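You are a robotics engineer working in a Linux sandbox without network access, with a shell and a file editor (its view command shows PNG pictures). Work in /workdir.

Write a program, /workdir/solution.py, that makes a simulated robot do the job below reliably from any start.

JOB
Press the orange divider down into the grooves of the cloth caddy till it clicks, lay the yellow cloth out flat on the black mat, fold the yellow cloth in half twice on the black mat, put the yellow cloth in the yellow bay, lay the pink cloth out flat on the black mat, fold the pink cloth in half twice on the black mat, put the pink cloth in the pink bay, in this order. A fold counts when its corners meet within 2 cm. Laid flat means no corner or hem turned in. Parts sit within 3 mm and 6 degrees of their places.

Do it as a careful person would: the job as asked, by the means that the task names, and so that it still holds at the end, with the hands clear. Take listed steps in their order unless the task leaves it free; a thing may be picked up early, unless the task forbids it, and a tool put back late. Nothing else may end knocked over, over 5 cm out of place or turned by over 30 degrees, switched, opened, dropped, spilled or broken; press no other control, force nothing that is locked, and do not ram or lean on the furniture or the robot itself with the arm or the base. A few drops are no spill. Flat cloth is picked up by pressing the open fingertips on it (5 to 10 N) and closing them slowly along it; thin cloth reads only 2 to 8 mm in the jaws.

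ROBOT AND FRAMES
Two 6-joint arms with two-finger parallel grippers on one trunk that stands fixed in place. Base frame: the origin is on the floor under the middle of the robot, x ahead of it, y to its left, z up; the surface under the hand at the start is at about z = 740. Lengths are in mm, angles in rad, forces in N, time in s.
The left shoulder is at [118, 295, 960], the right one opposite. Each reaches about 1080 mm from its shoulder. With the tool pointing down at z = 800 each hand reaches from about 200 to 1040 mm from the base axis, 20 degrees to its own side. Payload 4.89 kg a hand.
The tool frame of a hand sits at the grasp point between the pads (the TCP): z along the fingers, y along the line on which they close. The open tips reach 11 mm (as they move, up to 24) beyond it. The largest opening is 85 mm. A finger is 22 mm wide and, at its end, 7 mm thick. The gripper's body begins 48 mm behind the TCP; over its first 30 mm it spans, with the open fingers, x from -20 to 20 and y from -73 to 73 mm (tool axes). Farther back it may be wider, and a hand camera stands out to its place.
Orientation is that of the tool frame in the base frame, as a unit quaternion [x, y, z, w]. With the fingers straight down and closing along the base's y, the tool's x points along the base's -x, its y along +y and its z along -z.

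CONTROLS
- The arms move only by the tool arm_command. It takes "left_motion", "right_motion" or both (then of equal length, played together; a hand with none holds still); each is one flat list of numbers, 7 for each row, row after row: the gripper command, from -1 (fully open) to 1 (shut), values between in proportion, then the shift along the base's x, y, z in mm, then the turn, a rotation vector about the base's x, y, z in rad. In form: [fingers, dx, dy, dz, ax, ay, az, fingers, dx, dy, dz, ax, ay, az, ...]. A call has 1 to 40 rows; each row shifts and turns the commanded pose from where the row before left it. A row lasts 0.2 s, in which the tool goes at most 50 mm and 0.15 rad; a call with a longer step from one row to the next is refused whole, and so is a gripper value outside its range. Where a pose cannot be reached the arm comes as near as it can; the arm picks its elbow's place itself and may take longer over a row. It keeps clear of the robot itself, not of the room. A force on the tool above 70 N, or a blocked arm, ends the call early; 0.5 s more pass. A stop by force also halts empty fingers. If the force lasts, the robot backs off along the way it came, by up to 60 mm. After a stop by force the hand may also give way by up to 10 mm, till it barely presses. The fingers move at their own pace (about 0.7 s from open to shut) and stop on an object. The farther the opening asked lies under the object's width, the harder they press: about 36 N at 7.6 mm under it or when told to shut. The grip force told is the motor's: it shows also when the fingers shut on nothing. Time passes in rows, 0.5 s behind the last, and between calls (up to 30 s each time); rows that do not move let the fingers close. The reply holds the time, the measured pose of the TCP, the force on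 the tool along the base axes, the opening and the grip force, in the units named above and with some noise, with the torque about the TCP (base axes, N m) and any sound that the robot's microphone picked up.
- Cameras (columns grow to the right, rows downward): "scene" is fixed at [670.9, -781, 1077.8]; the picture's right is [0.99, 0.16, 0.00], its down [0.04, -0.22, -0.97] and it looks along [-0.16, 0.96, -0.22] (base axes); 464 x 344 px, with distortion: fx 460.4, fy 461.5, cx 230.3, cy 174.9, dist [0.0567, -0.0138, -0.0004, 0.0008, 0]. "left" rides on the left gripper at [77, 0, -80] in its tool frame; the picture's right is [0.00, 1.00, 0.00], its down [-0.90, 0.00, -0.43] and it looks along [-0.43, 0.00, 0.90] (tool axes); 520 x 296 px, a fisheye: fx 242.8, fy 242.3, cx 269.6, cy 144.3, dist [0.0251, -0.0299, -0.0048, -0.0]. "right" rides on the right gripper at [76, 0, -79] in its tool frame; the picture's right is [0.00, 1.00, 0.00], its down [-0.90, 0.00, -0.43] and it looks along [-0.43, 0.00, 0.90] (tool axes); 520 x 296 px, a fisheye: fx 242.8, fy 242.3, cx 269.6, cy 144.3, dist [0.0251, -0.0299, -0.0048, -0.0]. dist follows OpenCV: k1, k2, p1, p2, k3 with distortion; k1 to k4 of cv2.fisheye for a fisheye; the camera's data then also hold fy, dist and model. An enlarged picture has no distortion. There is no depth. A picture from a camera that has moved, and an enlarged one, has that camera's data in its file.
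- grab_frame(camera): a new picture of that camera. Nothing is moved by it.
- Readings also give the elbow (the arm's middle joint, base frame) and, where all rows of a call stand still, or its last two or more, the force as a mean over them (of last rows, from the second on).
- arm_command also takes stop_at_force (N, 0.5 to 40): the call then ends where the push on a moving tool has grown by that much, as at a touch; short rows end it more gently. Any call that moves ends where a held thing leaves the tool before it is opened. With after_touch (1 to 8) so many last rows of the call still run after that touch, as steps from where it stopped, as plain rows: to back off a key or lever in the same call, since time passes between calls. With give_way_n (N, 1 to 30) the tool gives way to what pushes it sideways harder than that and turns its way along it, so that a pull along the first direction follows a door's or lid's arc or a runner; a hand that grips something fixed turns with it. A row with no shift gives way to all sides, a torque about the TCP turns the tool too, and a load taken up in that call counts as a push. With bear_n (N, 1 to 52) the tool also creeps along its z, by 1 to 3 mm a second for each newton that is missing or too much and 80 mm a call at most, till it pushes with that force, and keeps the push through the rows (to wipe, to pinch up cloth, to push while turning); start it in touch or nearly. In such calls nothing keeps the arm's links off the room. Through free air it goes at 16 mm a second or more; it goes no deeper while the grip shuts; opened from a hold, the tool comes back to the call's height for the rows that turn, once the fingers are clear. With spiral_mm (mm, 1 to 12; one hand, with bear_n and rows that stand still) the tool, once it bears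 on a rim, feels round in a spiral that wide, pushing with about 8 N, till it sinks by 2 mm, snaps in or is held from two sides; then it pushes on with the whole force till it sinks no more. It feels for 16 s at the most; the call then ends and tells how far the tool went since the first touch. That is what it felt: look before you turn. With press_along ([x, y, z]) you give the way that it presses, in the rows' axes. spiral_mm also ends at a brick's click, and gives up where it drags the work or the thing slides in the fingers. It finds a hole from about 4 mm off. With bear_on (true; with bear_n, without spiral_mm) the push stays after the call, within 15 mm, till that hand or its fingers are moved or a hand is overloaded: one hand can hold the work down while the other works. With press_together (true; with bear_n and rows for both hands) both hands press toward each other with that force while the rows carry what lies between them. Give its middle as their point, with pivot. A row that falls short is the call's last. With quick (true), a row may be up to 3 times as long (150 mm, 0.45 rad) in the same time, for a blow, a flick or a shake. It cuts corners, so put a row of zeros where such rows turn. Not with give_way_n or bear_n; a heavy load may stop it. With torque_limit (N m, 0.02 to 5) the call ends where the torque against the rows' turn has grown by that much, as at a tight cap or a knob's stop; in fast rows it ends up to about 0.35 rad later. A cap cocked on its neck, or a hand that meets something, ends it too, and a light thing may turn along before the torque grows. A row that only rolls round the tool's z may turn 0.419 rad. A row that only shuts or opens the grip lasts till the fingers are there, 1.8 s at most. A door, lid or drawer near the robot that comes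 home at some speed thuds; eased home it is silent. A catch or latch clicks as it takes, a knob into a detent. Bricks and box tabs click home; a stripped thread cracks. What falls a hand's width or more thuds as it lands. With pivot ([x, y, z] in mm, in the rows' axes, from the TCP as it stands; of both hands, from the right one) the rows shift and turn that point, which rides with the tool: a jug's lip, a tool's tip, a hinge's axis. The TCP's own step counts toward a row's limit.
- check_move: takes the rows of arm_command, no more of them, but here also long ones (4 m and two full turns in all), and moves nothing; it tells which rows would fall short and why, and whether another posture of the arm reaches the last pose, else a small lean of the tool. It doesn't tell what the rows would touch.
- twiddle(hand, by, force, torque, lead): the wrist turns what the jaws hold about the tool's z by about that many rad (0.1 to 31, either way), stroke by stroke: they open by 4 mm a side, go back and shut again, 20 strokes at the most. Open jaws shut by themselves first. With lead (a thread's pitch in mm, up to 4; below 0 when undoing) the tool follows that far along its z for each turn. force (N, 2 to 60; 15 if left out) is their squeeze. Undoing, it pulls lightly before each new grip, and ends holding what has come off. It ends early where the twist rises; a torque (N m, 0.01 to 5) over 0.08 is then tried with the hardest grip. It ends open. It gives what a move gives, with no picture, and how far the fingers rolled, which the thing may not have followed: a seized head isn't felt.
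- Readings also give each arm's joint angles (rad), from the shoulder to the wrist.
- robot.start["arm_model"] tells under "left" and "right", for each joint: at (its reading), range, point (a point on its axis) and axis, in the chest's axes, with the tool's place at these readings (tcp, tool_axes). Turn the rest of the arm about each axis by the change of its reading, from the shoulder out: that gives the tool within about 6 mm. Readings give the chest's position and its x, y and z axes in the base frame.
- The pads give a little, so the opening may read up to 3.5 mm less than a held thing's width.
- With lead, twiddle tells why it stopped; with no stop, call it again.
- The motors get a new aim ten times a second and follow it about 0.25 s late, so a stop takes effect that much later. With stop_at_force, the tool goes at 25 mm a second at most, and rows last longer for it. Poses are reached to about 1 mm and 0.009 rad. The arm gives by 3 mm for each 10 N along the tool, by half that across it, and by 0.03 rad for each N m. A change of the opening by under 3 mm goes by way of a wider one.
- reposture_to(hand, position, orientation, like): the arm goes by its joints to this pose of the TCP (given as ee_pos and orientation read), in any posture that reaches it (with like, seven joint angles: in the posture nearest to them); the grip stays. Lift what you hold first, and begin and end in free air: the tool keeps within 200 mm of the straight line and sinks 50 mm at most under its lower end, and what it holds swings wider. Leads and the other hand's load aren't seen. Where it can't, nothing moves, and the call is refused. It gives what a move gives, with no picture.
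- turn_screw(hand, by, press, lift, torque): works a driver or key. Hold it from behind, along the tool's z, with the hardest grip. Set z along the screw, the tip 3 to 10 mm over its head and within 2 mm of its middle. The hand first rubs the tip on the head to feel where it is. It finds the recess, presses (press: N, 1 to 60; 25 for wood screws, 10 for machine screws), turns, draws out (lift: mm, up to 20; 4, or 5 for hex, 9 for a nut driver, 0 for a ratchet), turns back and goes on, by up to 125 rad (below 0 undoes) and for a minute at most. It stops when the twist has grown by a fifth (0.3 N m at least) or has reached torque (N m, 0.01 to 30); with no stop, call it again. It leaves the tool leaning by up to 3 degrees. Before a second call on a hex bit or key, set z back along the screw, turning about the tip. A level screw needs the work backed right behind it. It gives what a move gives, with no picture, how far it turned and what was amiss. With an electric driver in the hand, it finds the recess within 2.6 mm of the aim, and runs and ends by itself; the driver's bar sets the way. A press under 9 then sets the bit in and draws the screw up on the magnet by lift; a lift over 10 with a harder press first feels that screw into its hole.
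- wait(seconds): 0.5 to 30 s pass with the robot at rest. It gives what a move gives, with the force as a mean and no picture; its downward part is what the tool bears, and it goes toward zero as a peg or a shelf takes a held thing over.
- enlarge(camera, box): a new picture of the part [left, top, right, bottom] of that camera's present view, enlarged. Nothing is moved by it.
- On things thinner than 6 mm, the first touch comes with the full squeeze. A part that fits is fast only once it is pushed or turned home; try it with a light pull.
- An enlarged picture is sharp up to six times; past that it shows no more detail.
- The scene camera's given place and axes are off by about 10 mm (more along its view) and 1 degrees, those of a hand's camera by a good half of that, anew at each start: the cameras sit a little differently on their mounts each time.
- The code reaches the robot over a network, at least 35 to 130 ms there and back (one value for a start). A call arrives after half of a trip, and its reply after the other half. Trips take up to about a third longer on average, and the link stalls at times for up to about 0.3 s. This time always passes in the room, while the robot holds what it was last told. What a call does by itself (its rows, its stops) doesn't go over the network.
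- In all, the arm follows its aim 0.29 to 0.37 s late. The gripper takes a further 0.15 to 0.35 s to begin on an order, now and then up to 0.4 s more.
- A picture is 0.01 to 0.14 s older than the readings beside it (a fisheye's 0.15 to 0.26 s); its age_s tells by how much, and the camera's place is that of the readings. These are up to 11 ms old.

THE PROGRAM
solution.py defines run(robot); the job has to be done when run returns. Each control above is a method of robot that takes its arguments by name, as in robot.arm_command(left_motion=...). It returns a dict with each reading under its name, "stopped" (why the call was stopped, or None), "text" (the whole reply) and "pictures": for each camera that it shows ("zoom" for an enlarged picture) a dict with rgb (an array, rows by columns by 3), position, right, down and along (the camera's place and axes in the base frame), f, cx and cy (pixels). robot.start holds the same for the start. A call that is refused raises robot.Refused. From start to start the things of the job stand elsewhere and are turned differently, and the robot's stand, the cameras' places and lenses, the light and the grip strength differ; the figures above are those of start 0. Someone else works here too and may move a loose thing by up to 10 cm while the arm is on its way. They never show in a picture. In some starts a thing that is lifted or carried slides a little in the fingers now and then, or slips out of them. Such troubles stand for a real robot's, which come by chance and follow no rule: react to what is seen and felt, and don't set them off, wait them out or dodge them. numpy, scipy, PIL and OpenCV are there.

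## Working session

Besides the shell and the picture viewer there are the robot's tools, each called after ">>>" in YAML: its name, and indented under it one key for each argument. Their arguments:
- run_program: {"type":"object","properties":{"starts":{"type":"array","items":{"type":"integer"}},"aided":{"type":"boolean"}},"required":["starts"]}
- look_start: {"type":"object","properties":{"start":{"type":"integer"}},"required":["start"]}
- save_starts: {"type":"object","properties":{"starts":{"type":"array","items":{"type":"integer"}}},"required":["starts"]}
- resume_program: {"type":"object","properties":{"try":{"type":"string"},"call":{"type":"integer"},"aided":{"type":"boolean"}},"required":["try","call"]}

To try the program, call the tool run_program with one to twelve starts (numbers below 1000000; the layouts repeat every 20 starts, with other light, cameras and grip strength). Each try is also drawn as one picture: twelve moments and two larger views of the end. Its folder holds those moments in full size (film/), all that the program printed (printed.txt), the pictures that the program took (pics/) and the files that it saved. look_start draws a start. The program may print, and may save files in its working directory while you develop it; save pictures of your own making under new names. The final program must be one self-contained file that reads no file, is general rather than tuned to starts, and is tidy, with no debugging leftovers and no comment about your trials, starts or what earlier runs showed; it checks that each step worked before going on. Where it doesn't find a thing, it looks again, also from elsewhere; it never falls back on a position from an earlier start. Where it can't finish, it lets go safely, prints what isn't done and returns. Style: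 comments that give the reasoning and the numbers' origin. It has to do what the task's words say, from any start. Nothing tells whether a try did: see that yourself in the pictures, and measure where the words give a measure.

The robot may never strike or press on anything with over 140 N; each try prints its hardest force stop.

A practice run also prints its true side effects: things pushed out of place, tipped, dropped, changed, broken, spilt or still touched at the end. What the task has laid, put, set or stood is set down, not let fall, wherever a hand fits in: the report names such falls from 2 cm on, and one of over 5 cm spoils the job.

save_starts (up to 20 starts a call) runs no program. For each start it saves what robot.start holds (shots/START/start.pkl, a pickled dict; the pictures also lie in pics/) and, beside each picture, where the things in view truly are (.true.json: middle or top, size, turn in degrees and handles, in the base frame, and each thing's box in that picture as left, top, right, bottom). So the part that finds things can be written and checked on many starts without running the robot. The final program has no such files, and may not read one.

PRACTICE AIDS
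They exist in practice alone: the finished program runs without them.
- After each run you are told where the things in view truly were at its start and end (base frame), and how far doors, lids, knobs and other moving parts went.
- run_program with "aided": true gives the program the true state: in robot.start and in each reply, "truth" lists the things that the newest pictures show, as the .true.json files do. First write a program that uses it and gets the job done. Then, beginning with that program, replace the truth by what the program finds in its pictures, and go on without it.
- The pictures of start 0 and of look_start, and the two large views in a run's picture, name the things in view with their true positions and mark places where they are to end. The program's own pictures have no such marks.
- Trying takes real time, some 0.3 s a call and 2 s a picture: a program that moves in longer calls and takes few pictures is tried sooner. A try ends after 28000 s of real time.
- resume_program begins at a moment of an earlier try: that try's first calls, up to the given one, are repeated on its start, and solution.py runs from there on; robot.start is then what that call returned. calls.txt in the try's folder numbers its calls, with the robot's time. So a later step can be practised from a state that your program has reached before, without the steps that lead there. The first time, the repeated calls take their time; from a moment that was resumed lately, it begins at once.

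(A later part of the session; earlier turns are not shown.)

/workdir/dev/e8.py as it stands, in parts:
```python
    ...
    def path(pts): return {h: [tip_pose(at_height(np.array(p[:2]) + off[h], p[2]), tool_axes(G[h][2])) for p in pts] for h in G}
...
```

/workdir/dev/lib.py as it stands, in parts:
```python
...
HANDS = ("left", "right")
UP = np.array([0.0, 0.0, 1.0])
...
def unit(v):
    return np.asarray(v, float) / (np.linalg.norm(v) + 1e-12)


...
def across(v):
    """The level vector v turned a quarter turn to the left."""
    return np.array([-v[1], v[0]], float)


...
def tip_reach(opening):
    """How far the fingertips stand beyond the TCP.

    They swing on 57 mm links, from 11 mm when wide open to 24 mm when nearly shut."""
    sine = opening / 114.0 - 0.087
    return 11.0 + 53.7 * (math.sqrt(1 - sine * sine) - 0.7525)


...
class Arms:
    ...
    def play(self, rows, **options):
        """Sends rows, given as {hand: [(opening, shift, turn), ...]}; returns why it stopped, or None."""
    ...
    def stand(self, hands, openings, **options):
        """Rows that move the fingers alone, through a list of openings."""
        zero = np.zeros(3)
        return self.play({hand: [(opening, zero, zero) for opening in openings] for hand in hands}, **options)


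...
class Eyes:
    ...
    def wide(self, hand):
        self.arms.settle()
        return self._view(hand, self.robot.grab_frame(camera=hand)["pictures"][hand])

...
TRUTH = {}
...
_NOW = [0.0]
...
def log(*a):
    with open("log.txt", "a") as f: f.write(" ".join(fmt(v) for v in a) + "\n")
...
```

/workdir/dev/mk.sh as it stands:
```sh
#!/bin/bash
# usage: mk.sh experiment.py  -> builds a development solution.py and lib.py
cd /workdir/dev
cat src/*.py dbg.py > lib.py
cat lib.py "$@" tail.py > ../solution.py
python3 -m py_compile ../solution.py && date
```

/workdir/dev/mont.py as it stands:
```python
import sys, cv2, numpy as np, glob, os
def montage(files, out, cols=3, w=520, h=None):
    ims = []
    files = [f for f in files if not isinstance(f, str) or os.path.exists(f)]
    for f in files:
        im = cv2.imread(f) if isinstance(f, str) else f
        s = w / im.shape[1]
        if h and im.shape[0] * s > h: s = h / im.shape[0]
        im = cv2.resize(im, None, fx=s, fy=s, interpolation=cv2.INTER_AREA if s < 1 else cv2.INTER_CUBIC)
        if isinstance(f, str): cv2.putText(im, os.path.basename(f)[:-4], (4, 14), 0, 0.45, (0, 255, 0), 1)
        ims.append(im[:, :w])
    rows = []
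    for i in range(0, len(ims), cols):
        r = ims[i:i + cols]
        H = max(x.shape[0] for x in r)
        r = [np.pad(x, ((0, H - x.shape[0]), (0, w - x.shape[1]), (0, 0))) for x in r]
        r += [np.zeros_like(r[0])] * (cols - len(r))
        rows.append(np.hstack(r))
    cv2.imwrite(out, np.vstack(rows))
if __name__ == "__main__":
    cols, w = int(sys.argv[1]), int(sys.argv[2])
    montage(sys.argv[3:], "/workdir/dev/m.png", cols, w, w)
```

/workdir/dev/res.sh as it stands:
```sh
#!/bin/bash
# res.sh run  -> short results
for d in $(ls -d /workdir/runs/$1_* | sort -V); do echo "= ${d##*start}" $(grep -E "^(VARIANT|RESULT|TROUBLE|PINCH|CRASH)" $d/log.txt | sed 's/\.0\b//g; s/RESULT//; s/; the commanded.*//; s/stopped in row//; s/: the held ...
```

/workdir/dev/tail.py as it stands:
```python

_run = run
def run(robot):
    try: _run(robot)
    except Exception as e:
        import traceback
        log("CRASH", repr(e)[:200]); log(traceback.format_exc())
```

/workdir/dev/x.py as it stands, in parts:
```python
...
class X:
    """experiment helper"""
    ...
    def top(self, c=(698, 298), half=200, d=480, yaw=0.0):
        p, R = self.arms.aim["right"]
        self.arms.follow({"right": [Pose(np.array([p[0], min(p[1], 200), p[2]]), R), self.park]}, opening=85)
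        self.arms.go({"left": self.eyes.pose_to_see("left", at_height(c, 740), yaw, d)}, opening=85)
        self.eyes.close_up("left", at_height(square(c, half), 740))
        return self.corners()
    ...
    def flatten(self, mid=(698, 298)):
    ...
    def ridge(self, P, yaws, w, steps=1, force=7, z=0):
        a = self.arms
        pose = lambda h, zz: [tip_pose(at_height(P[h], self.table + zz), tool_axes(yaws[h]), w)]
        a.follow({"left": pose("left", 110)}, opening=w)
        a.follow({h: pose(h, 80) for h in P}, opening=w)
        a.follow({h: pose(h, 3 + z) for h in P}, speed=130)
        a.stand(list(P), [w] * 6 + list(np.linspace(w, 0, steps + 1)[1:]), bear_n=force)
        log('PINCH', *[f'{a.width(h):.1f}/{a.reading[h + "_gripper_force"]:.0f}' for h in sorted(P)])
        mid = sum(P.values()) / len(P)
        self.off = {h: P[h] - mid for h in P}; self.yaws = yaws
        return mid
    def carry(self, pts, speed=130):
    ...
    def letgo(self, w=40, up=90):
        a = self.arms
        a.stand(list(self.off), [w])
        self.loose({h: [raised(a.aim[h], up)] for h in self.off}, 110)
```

>>> run_program:
  starts: [0,2,4]
  aided: true

```text
start 0: the program ran to its end; ended at 167 s after 102 calls; force stops 0; side effects: none; picture: runs/013_start0/film.png
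truly, at the start (base frame, mm): handled divider middle [620.0, -181.0, 788.0], turned 3.0 degrees; yellow cloth middle [630.0, 671.0, 755.0], its own corners [[554.0, 775.0, 747.0], [554.0, 568.0, 744.0], [705.0, 582.0, 741.0], [712.0, 776.0, 741.0]], 36% lying open; black mat top [730.0, 330.0, 740.0], turned 90.0 degrees; yellow bay top [828.0, 0.0, 744.0], turned 90.0 degrees; pink cloth middle [831.0, 671.0, 754.0], its own corners [[723.0, 769.0, 743.0], [744.0, 578.0, 741.0], [887.0, 573.0, 741.0], [900.0, 764.0, 741.0]], 37% lying open; pink bay top [632.0, 0.0, 744.0], turned 90.0 degrees; cloth caddy middle [730.0, 0.0, 760.0], turned -90.0 degrees; divider stand middle [620.0, -181.0, 751.0], turned 3.0 degrees
truly, at the end (base frame, mm): handled divider middle [620.0, -181.0, 788.0], turned 3.0 degrees; yellow cloth middle [825.0, -33.0, 758.0], its own corners [[780.0, 94.0, 764.0], [763.0, -74.0, 766.0], [740.0, -43.0, 758.0], [773.0, 64.0, 745.0]], 37% lying open; black mat top [730.0, 330.0, 740.0], turned 90.0 degrees; yellow bay top [828.0, 0.0, 744.0], turned 90.0 degrees; pink cloth middle [832.0, 667.0, 754.0], its own corners [[723.0, 771.0, 743.0], [759.0, 548.0, 741.0], [888.0, 573.0, 741.0], [900.0, 764.0, 741.0]], 39% lying open; pink bay top [632.0, 0.0, 744.0], turned 90.0 degrees; cloth caddy middle [730.0, 0.0, 760.0], turned -90.0 degrees; divider stand middle [620.0, -181.0, 751.0], turned 3.0 degrees; silicone spacer middle [380.0, -305.0, 749.0], turned -90.0 degrees; silicone spacer middle [392.0, -355.0, 749.0], turned -90.0 degrees; carriage plate middle [540.0, -370.0, 762.0], turned -90.0 degrees; silicone spacer middle [380.0, -405.0, 749.0], turned -90.0 degrees

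start 2: the program ran to its end; ended at 162 s after 96 calls; force stops 0; side effects: none; picture: runs/013_start2/film.png
truly, at the start (base frame, mm): handled divider middle [620.0, -191.0, 788.0], turned 12.0 degrees; yellow cloth middle [630.0, 671.0, 755.0], its own corners [[554.0, 775.0, 747.0], [554.0, 568.0, 744.0], [705.0, 582.0, 741.0], [712.0, 776.0, 741.0]], 36% lying open; black mat top [730.0, 330.0, 740.0], turned 90.0 degrees; yellow bay top [828.0, 0.0, 744.0], turned 90.0 degrees; pink cloth middle [831.0, 671.0, 754.0], its own corners [[723.0, 769.0, 743.0], [744.0, 578.0, 741.0], [887.0, 573.0, 741.0], [900.0, 764.0, 741.0]], 37% lying open; pink bay top [632.0, 0.0, 744.0], turned 90.0 degrees; cloth caddy middle [730.0, 0.0, 760.0], turned -90.0 degrees; divider stand middle [620.0, -191.0, 751.0], turned 12.0 degrees; silicone spacer middle [380.0, -305.0, 749.0], turned -90.0 degrees
truly, at the end (base frame, mm): handled divider middle [620.0, -191.0, 788.0], turned 12.0 degrees; yellow cloth middle [848.0, -5.0, 749.0], its own corners [[765.0, 72.0, 745.0], [754.0, 49.0, 745.0], [763.0, 41.0, 745.0], [788.0, 59.0, 746.0]], 28% lying open; black mat top [730.0, 330.0, 740.0], turned 90.0 degrees; yellow bay top [828.0, 0.0, 744.0], turned 90.0 degrees; pink cloth middle [832.0, 666.0, 754.0], its own corners [[723.0, 774.0, 743.0], [765.0, 541.0, 741.0], [890.0, 573.0, 741.0], [900.0, 764.0, 741.0]], 40% lying open; pink bay top [632.0, 0.0, 744.0], turned 90.0 degrees; cloth caddy middle [730.0, 0.0, 760.0], turned -90.0 degrees; divider stand middle [620.0, -191.0, 751.0], turned 12.0 degrees; silicone spacer middle [380.0, -305.0, 749.0], turned -90.0 degrees; silicone spacer middle [392.0, -355.0, 749.0], turned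 -90.0 degrees; carriage plate middle [540.0, -370.0, 762.0], turned -90.0 degrees; silicone spacer middle [380.0, -405.0, 749.0], turned -90.0 degrees

start 4: the program ran to its end; ended at 101 s after 63 calls; force stops 0; side effects: none; picture: runs/013_start4/film.png
truly, at the start (base frame, mm): handled divider middle [726.0, -195.0, 788.0], turned -13.0 degrees; yellow cloth middle [630.0, 671.0, 755.0], its own corners [[554.0, 775.0, 747.0], [554.0, 568.0, 744.0], [705.0, 582.0, 741.0], [712.0, 776.0, 741.0]], 36% lying open; black mat top [730.0, 330.0, 740.0], turned 90.0 degrees; yellow bay top [828.0, 0.0, 744.0], turned 90.0 degrees; pink cloth middle [831.0, 671.0, 754.0], its own corners [[723.0, 769.0, 743.0], [744.0, 578.0, 741.0], [887.0, 573.0, 741.0], [900.0, 764.0, 741.0]], 37% lying open; pink bay top [632.0, 0.0, 744.0], turned 90.0 degrees; cloth caddy middle [730.0, 0.0, 760.0], turned -90.0 degrees
truly, at the end (base frame, mm): handled divider middle [726.0, -195.0, 788.0], turned -13.0 degrees; yellow cloth middle [773.0, 269.0, 747.0], its own corners [[693.0, 437.0, 745.0], [700.0, 169.0, 743.0], [881.0, 223.0, 741.0], [914.0, 274.0, 741.0]], 52% lying open; black mat top [730.0, 330.0, 740.0], turned 90.0 degrees; yellow bay top [828.0, 0.0, 744.0], turned 90.0 degrees; pink cloth middle [832.0, 666.0, 754.0], its own corners [[722.0, 771.0, 742.0], [763.0, 542.0, 741.0], [890.0, 573.0, 741.0], [900.0, 764.0, 741.0]], 40% lying open; pink bay top [632.0, 0.0, 744.0], turned 90.0 degrees; cloth caddy middle [730.0, 0.0, 760.0], turned -90.0 degrees; divider stand middle [726.0, -195.0, 751.0], turned -13.0 degrees
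```

```bash
cd /workdir; dev/res.sh 013; python3 dev/mont.py 6 300 $(for k in 0 2 4; do ls runs/013_start$k/v/*.png | tail -n +4; done)
```

```text
= 0 VARIANT 36 0 1 PINCH 2.4/36 2.5/13 fold1 [-8,9] [-5,6] PINCH 2.2/36 6/24 fold2 [[50,141],[21,-15],[0,0],[55,115]] PINCH 3.1/36 2.7/35 bay [[40,137],[23,-31],[0,0],[33,107]] [740,-43]
= 2 VARIANT 48 0 1 PINCH 3.5/4 3.4/3 fold1 [-8,8] [-5,4] PINCH 4.7/17 7.4/23 fold2 [[-7,30],[-7,13],[0,0],[21,18]] PINCH 3.7/26 7.6/19 bay [[2,31],[-9,8],[0,0],[25,18]] [763,41]
= 4 VARIANT 36 5 1 PINCH 3/8 0/14 fold1 [-7,268] [33,51] CRASH Trouble('the right hand fell short of its goal')
```

View /workdir/dev/m.png

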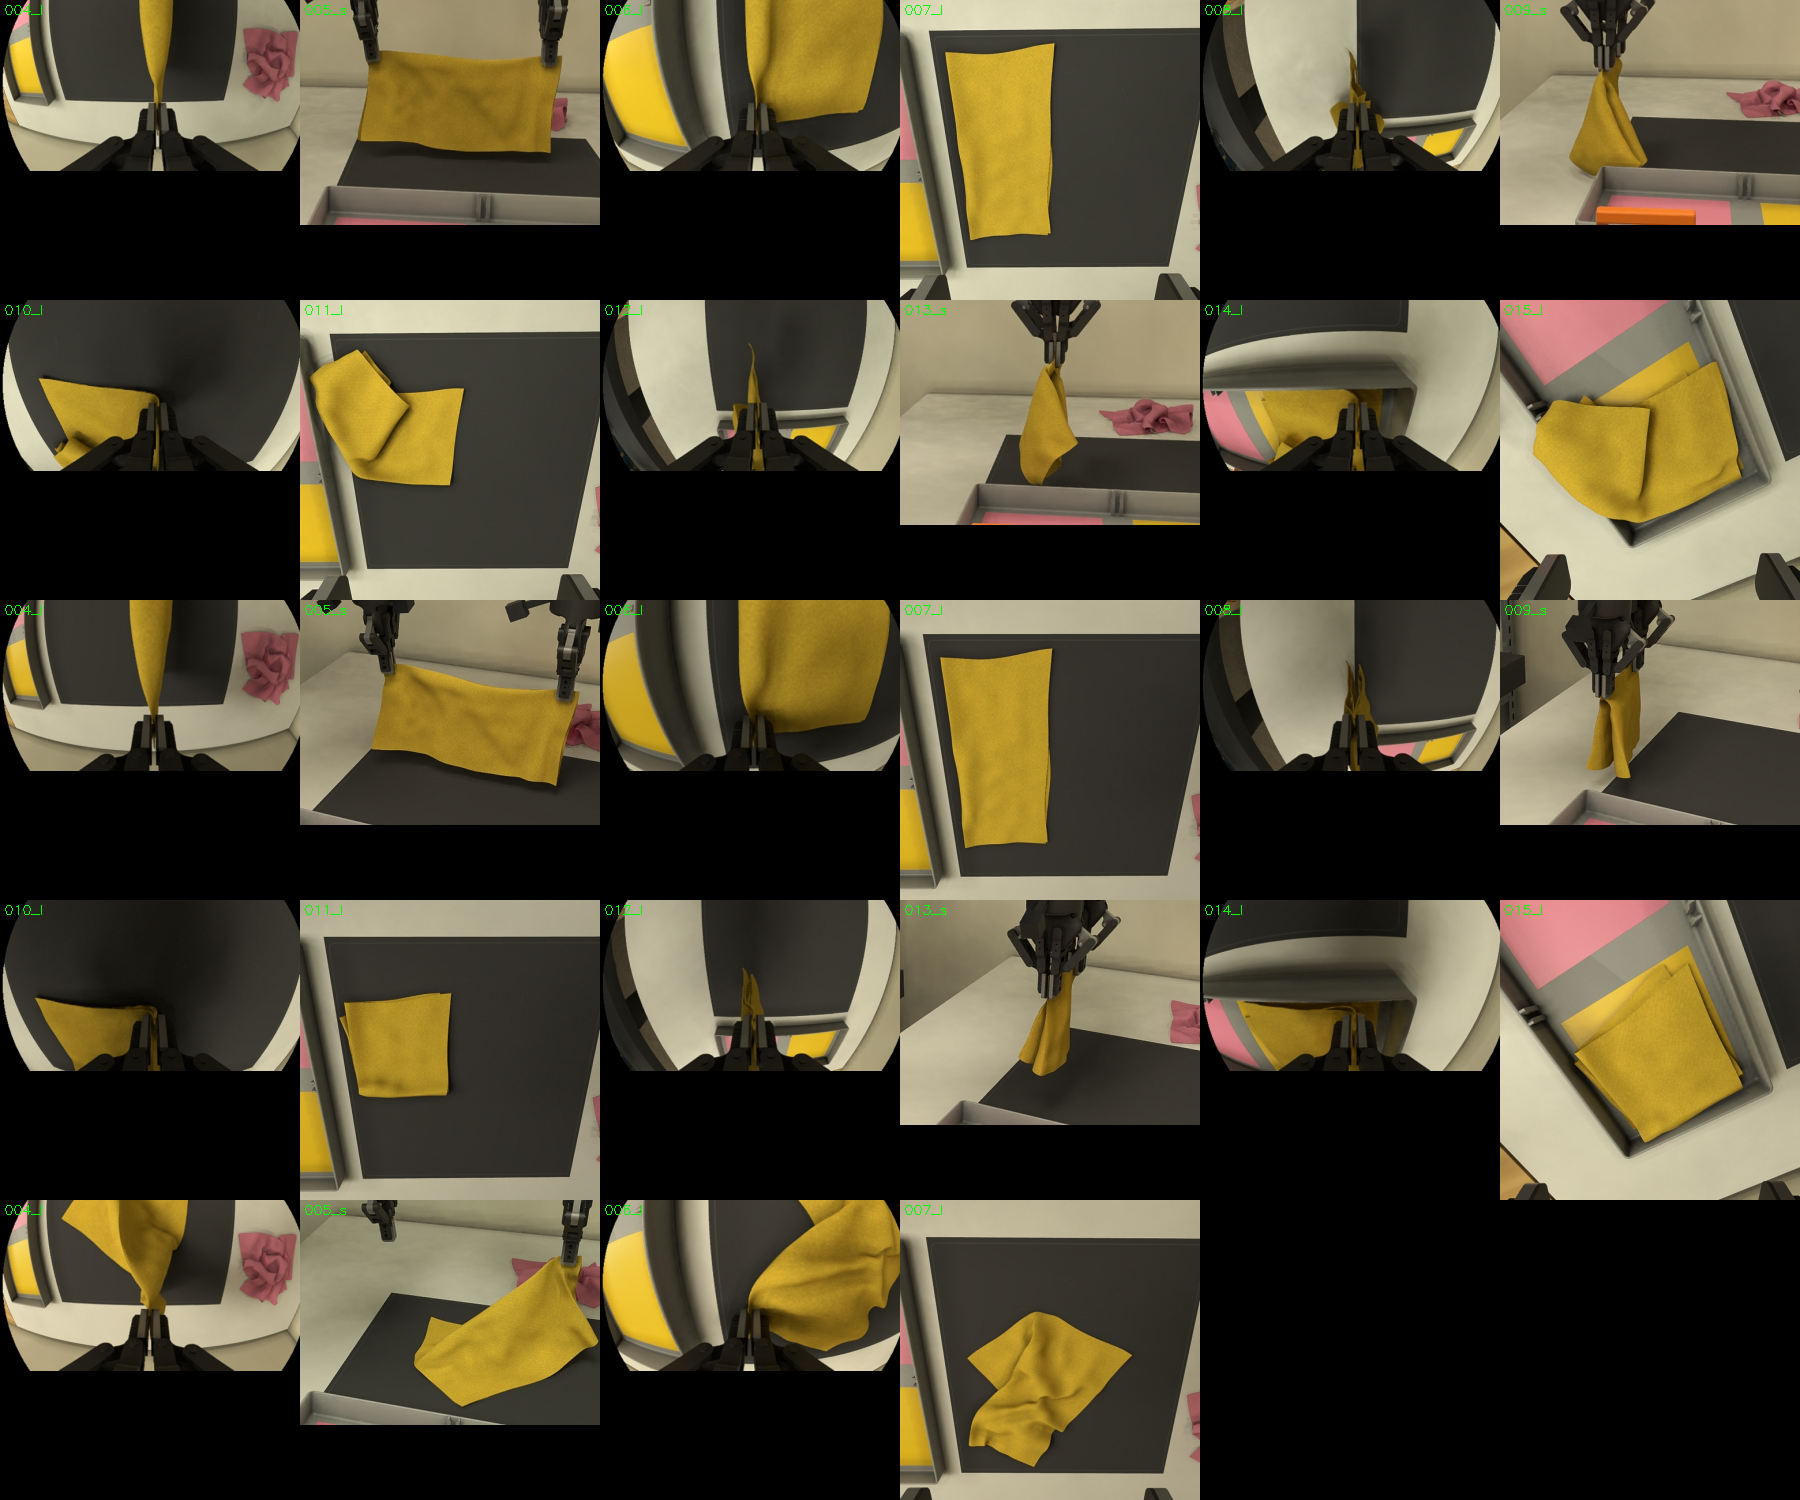

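```bash
cd /workdir; grep -A90 -B1 "view v/003" runs/013_start2/log.txt | sed -E 's/n=[0-9]+ //g; s/ real [0-9]+//; s/\.[0-9]+([],])/\1/g; s/yellow cloth//; s/F=\[[^]]*\]//g; s/top .*//' | grep -B1 -E "TRUE|PINCH" | grep -E "TRUE|p=" | uniq | cut -c1-130;  python3 - <<'EOF'
import cv2,sys
sys.path.insert(0,'dev')
from mont import montage
def crop(f,cx,cy,r):
    im=cv2.imread(f); return im[max(0,cy-r):cy+r,max(0,cx-r):cx+r]
a='runs/013_start2/v/'
L=[crop(a+'008_l.png',265,160,80),crop(a+'010_l.png',240,170,90),crop(a+'011_l.png',170,255,120),crop(a+'015_l.png',280,250,190)]
montage(L,'dev/m.png',4,400,400)
EOF
```

```text
      TRUE  [[551, 448, 746], [552, 147, 743], [853, 144, 745], [850, 443, 741]] 
    #47 [74s] L p=[839, 293, 765]  w=3.5 g=3.5 R p=[568, 297, 765]  w=3.4 g=3.2  
      TRUE  [[548, 390, 768], [554, 352, 773], [846, 364, 762], [846, 373, 763]] 
      TRUE  [[549, 391, 768], [556, 344, 774], [846, 363, 762], [846, 372, 763]] 
      TRUE  [[549, 391, 768], [557, 339, 775], [846, 361, 762], [846, 370, 763]] 
      TRUE  [[548, 304, 745], [556, 296, 741], [856, 294, 741], [851, 298, 743]] 
    #65 [105s] L p=[704, 284, 766]  w=4.7 g=16.7 R p=[703, 165, 766]  w=7.4 g=23.2  
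      TRUE  [[515, 303, 773], [528, 290, 767], [538, 282, 769], [538, 299, 783]] 
      TRUE  [[515, 303, 773], [528, 289, 767], [538, 282, 769], [537, 299, 783]] 
      TRUE  [[601, 302, 744], [600, 286, 741], [607, 273, 741], [627, 291, 742]] 
      TRUE  [[600, 302, 743], [600, 285, 741], [607, 272, 741], [628, 290, 741]] 
    #82 [139s] L p=[732, 285, 768]  w=3.7 g=26.3 R p=[733, 164, 768]  w=7.6 g=19.4  
      TRUE  [[619, 297, 819], [634, 277, 802], [635, 267, 805], [636, 283, 817]] 
      TRUE  [[620, 297, 819], [635, 277, 802], [636, 267, 805], [637, 283, 817]] 
      TRUE  [[764, 72, 746], [754, 49, 745], [763, 40, 745], [788, 59, 746]] 
      TRUE  [[765, 72, 745], [754, 49, 745], [763, 41, 745], [788, 59, 746]] 
```

View /workdir/dev/m.png

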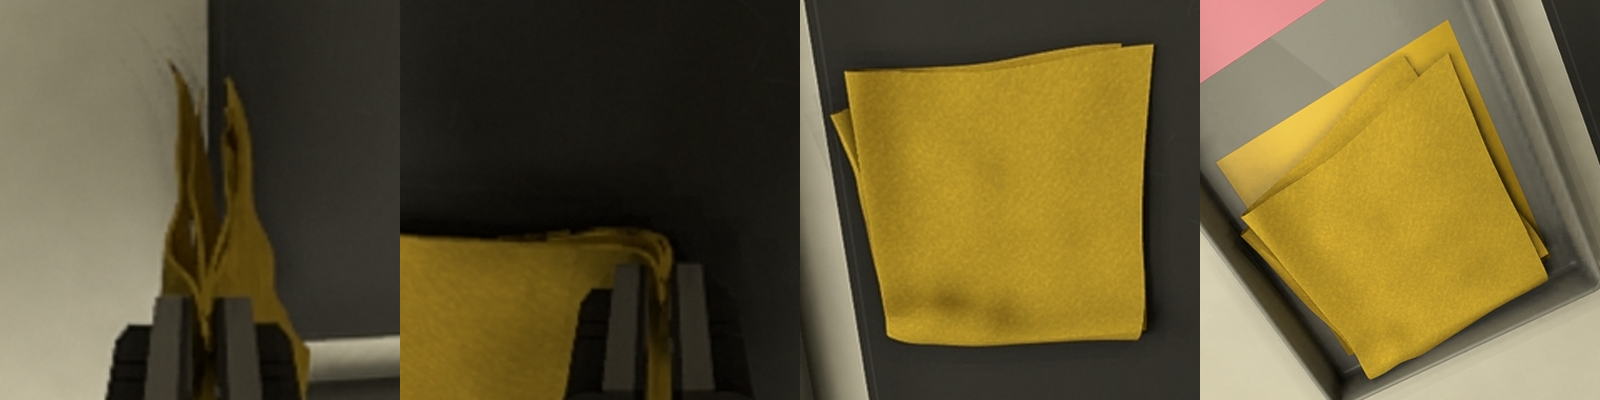

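```bash
cd /workdir/dev; python3 - <<'EOF'
s=open('x.py').read()
s=s.replace('''        a.stand(list(P), [w] * 6 + list(np.linspace(w, 0, steps + 1)[1:]), bear_n=force)
''','''        a.stand(list(P), [w] * 6, bear_n=force)
        t0 = _NOW[0]
        if steps > 0: a.stand(list(P), list(np.linspace(w, 0, steps + 1)[1:]), bear_n=force)
        else:
            os_ = np.linspace(w, 0, -steps + 1)
            a.play({h: [(o1, (tip_reach(o1) - tip_reach(o0) + .02) * UP, np.zeros(3)) for o0, o1 in zip(os_, os_[1:])] + [(0, np.zeros(3), np.zeros(3))] * 3 for h in P}, bear_n=force)
        log("PINCHt", int(_NOW[0] - t0))
''')
s+='''
def axes_of(C):
    d1, d2 = unit(C[3] - C[1]), unit(C[2] - C[0])
    return unit(d1 + d2), unit(d1 - d2)
def spread(C):
    return int(max(np.linalg.norm(a - b) for a in C for b in C))
'''
open('x.py','w').write(s)
EOF
cat > e9.py <<'EOF'

def run(robot):
    x = X(robot); a = x.arms; k = x.k
    w = [48, 58, 68][k % 3]
    steps, force = [(1, 7), (-8, 7), (-12, 10), (1, 10)][k // 3]
    o1 = [3, 6, 9, 6][k % 4]; o2 = [-6, -3, -6, -9][k % 4]; back = [0, 8, 16, 8][k % 4]
    log("VARIANT", w, steps, force, "o", o1, o2, back)
    x.flatten()
    C = x.top()
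    q = math.pi / 2
    ex, ey = axes_of(C); e = C.mean(0) + o1 * ey
    m = x.ridge({"right": e - 131 * ex, "left": e + 137 * ex}, {"left": 0, "right": 0}, w, steps, force)
    x.carry([(*m, 80), (m[0], 330, 160), (m[0], 390, 160)])
    x.eyes.wide("left")
    Z = lambda: np.array(TRUTH["yellow cloth"]["own_corners"])[:, 2]
    log("RESULT z", Z() - Z()[2])
    x.carry([(m[0], 320, 110), (m[0], 220, 25), (m[0], 170, 9)], 100)
    x.letgo()
    C = x.top()
    log("RESULT fold1", C[0] - C[1], C[3] - C[2])
    e = C.mean(0); ex = unit(C[2] + C[3] - C[0] - C[1]); ey = across(ex); e = e + o2 * ex
    m = x.ridge({"right": e - 135 * ey, "left": e - 17 * ey}, {"left": -q, "right": q}, w, steps, force, z=2)
    x.carry([(*m, 80), (640, m[1], 165), (510, m[1], 165)])
    x.eyes.wide("left")
    log("RESULT z", Z() - Z()[2])
    x.carry([(580, m[1], 110), (680, m[1], 28), (725, m[1], 12)], 100)
    x.letgo()
    C = x.top()
    log("RESULT fold2", C - C[2], spread(C))
    m = x.ridge({h: np.array([725 - back, m[1]]) + x.off[h] for h in HANDS}, x.yaws, w + 6, steps, force, z=6)
    x.carry([(680, m[1], 80), (640, m[1], 200)])
    x.eyes.wide("left")
    log("RESULT z", Z() - Z()[2], Z()[2])
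    x.carry([(750, 0, 200), (750, 0, 150)])
    x.carry([(780, 0, 115), (845, 0, 48), (878, 0, 18)], 70)
    x.letgo(30, 70)
    C = x.top((828, 0), 120, 330, -.5)
    log("RESULT bay", C - C[2], spread(C))
EOF
./mk.sh x.py e9.py
```

```text
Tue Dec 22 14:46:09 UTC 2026
```

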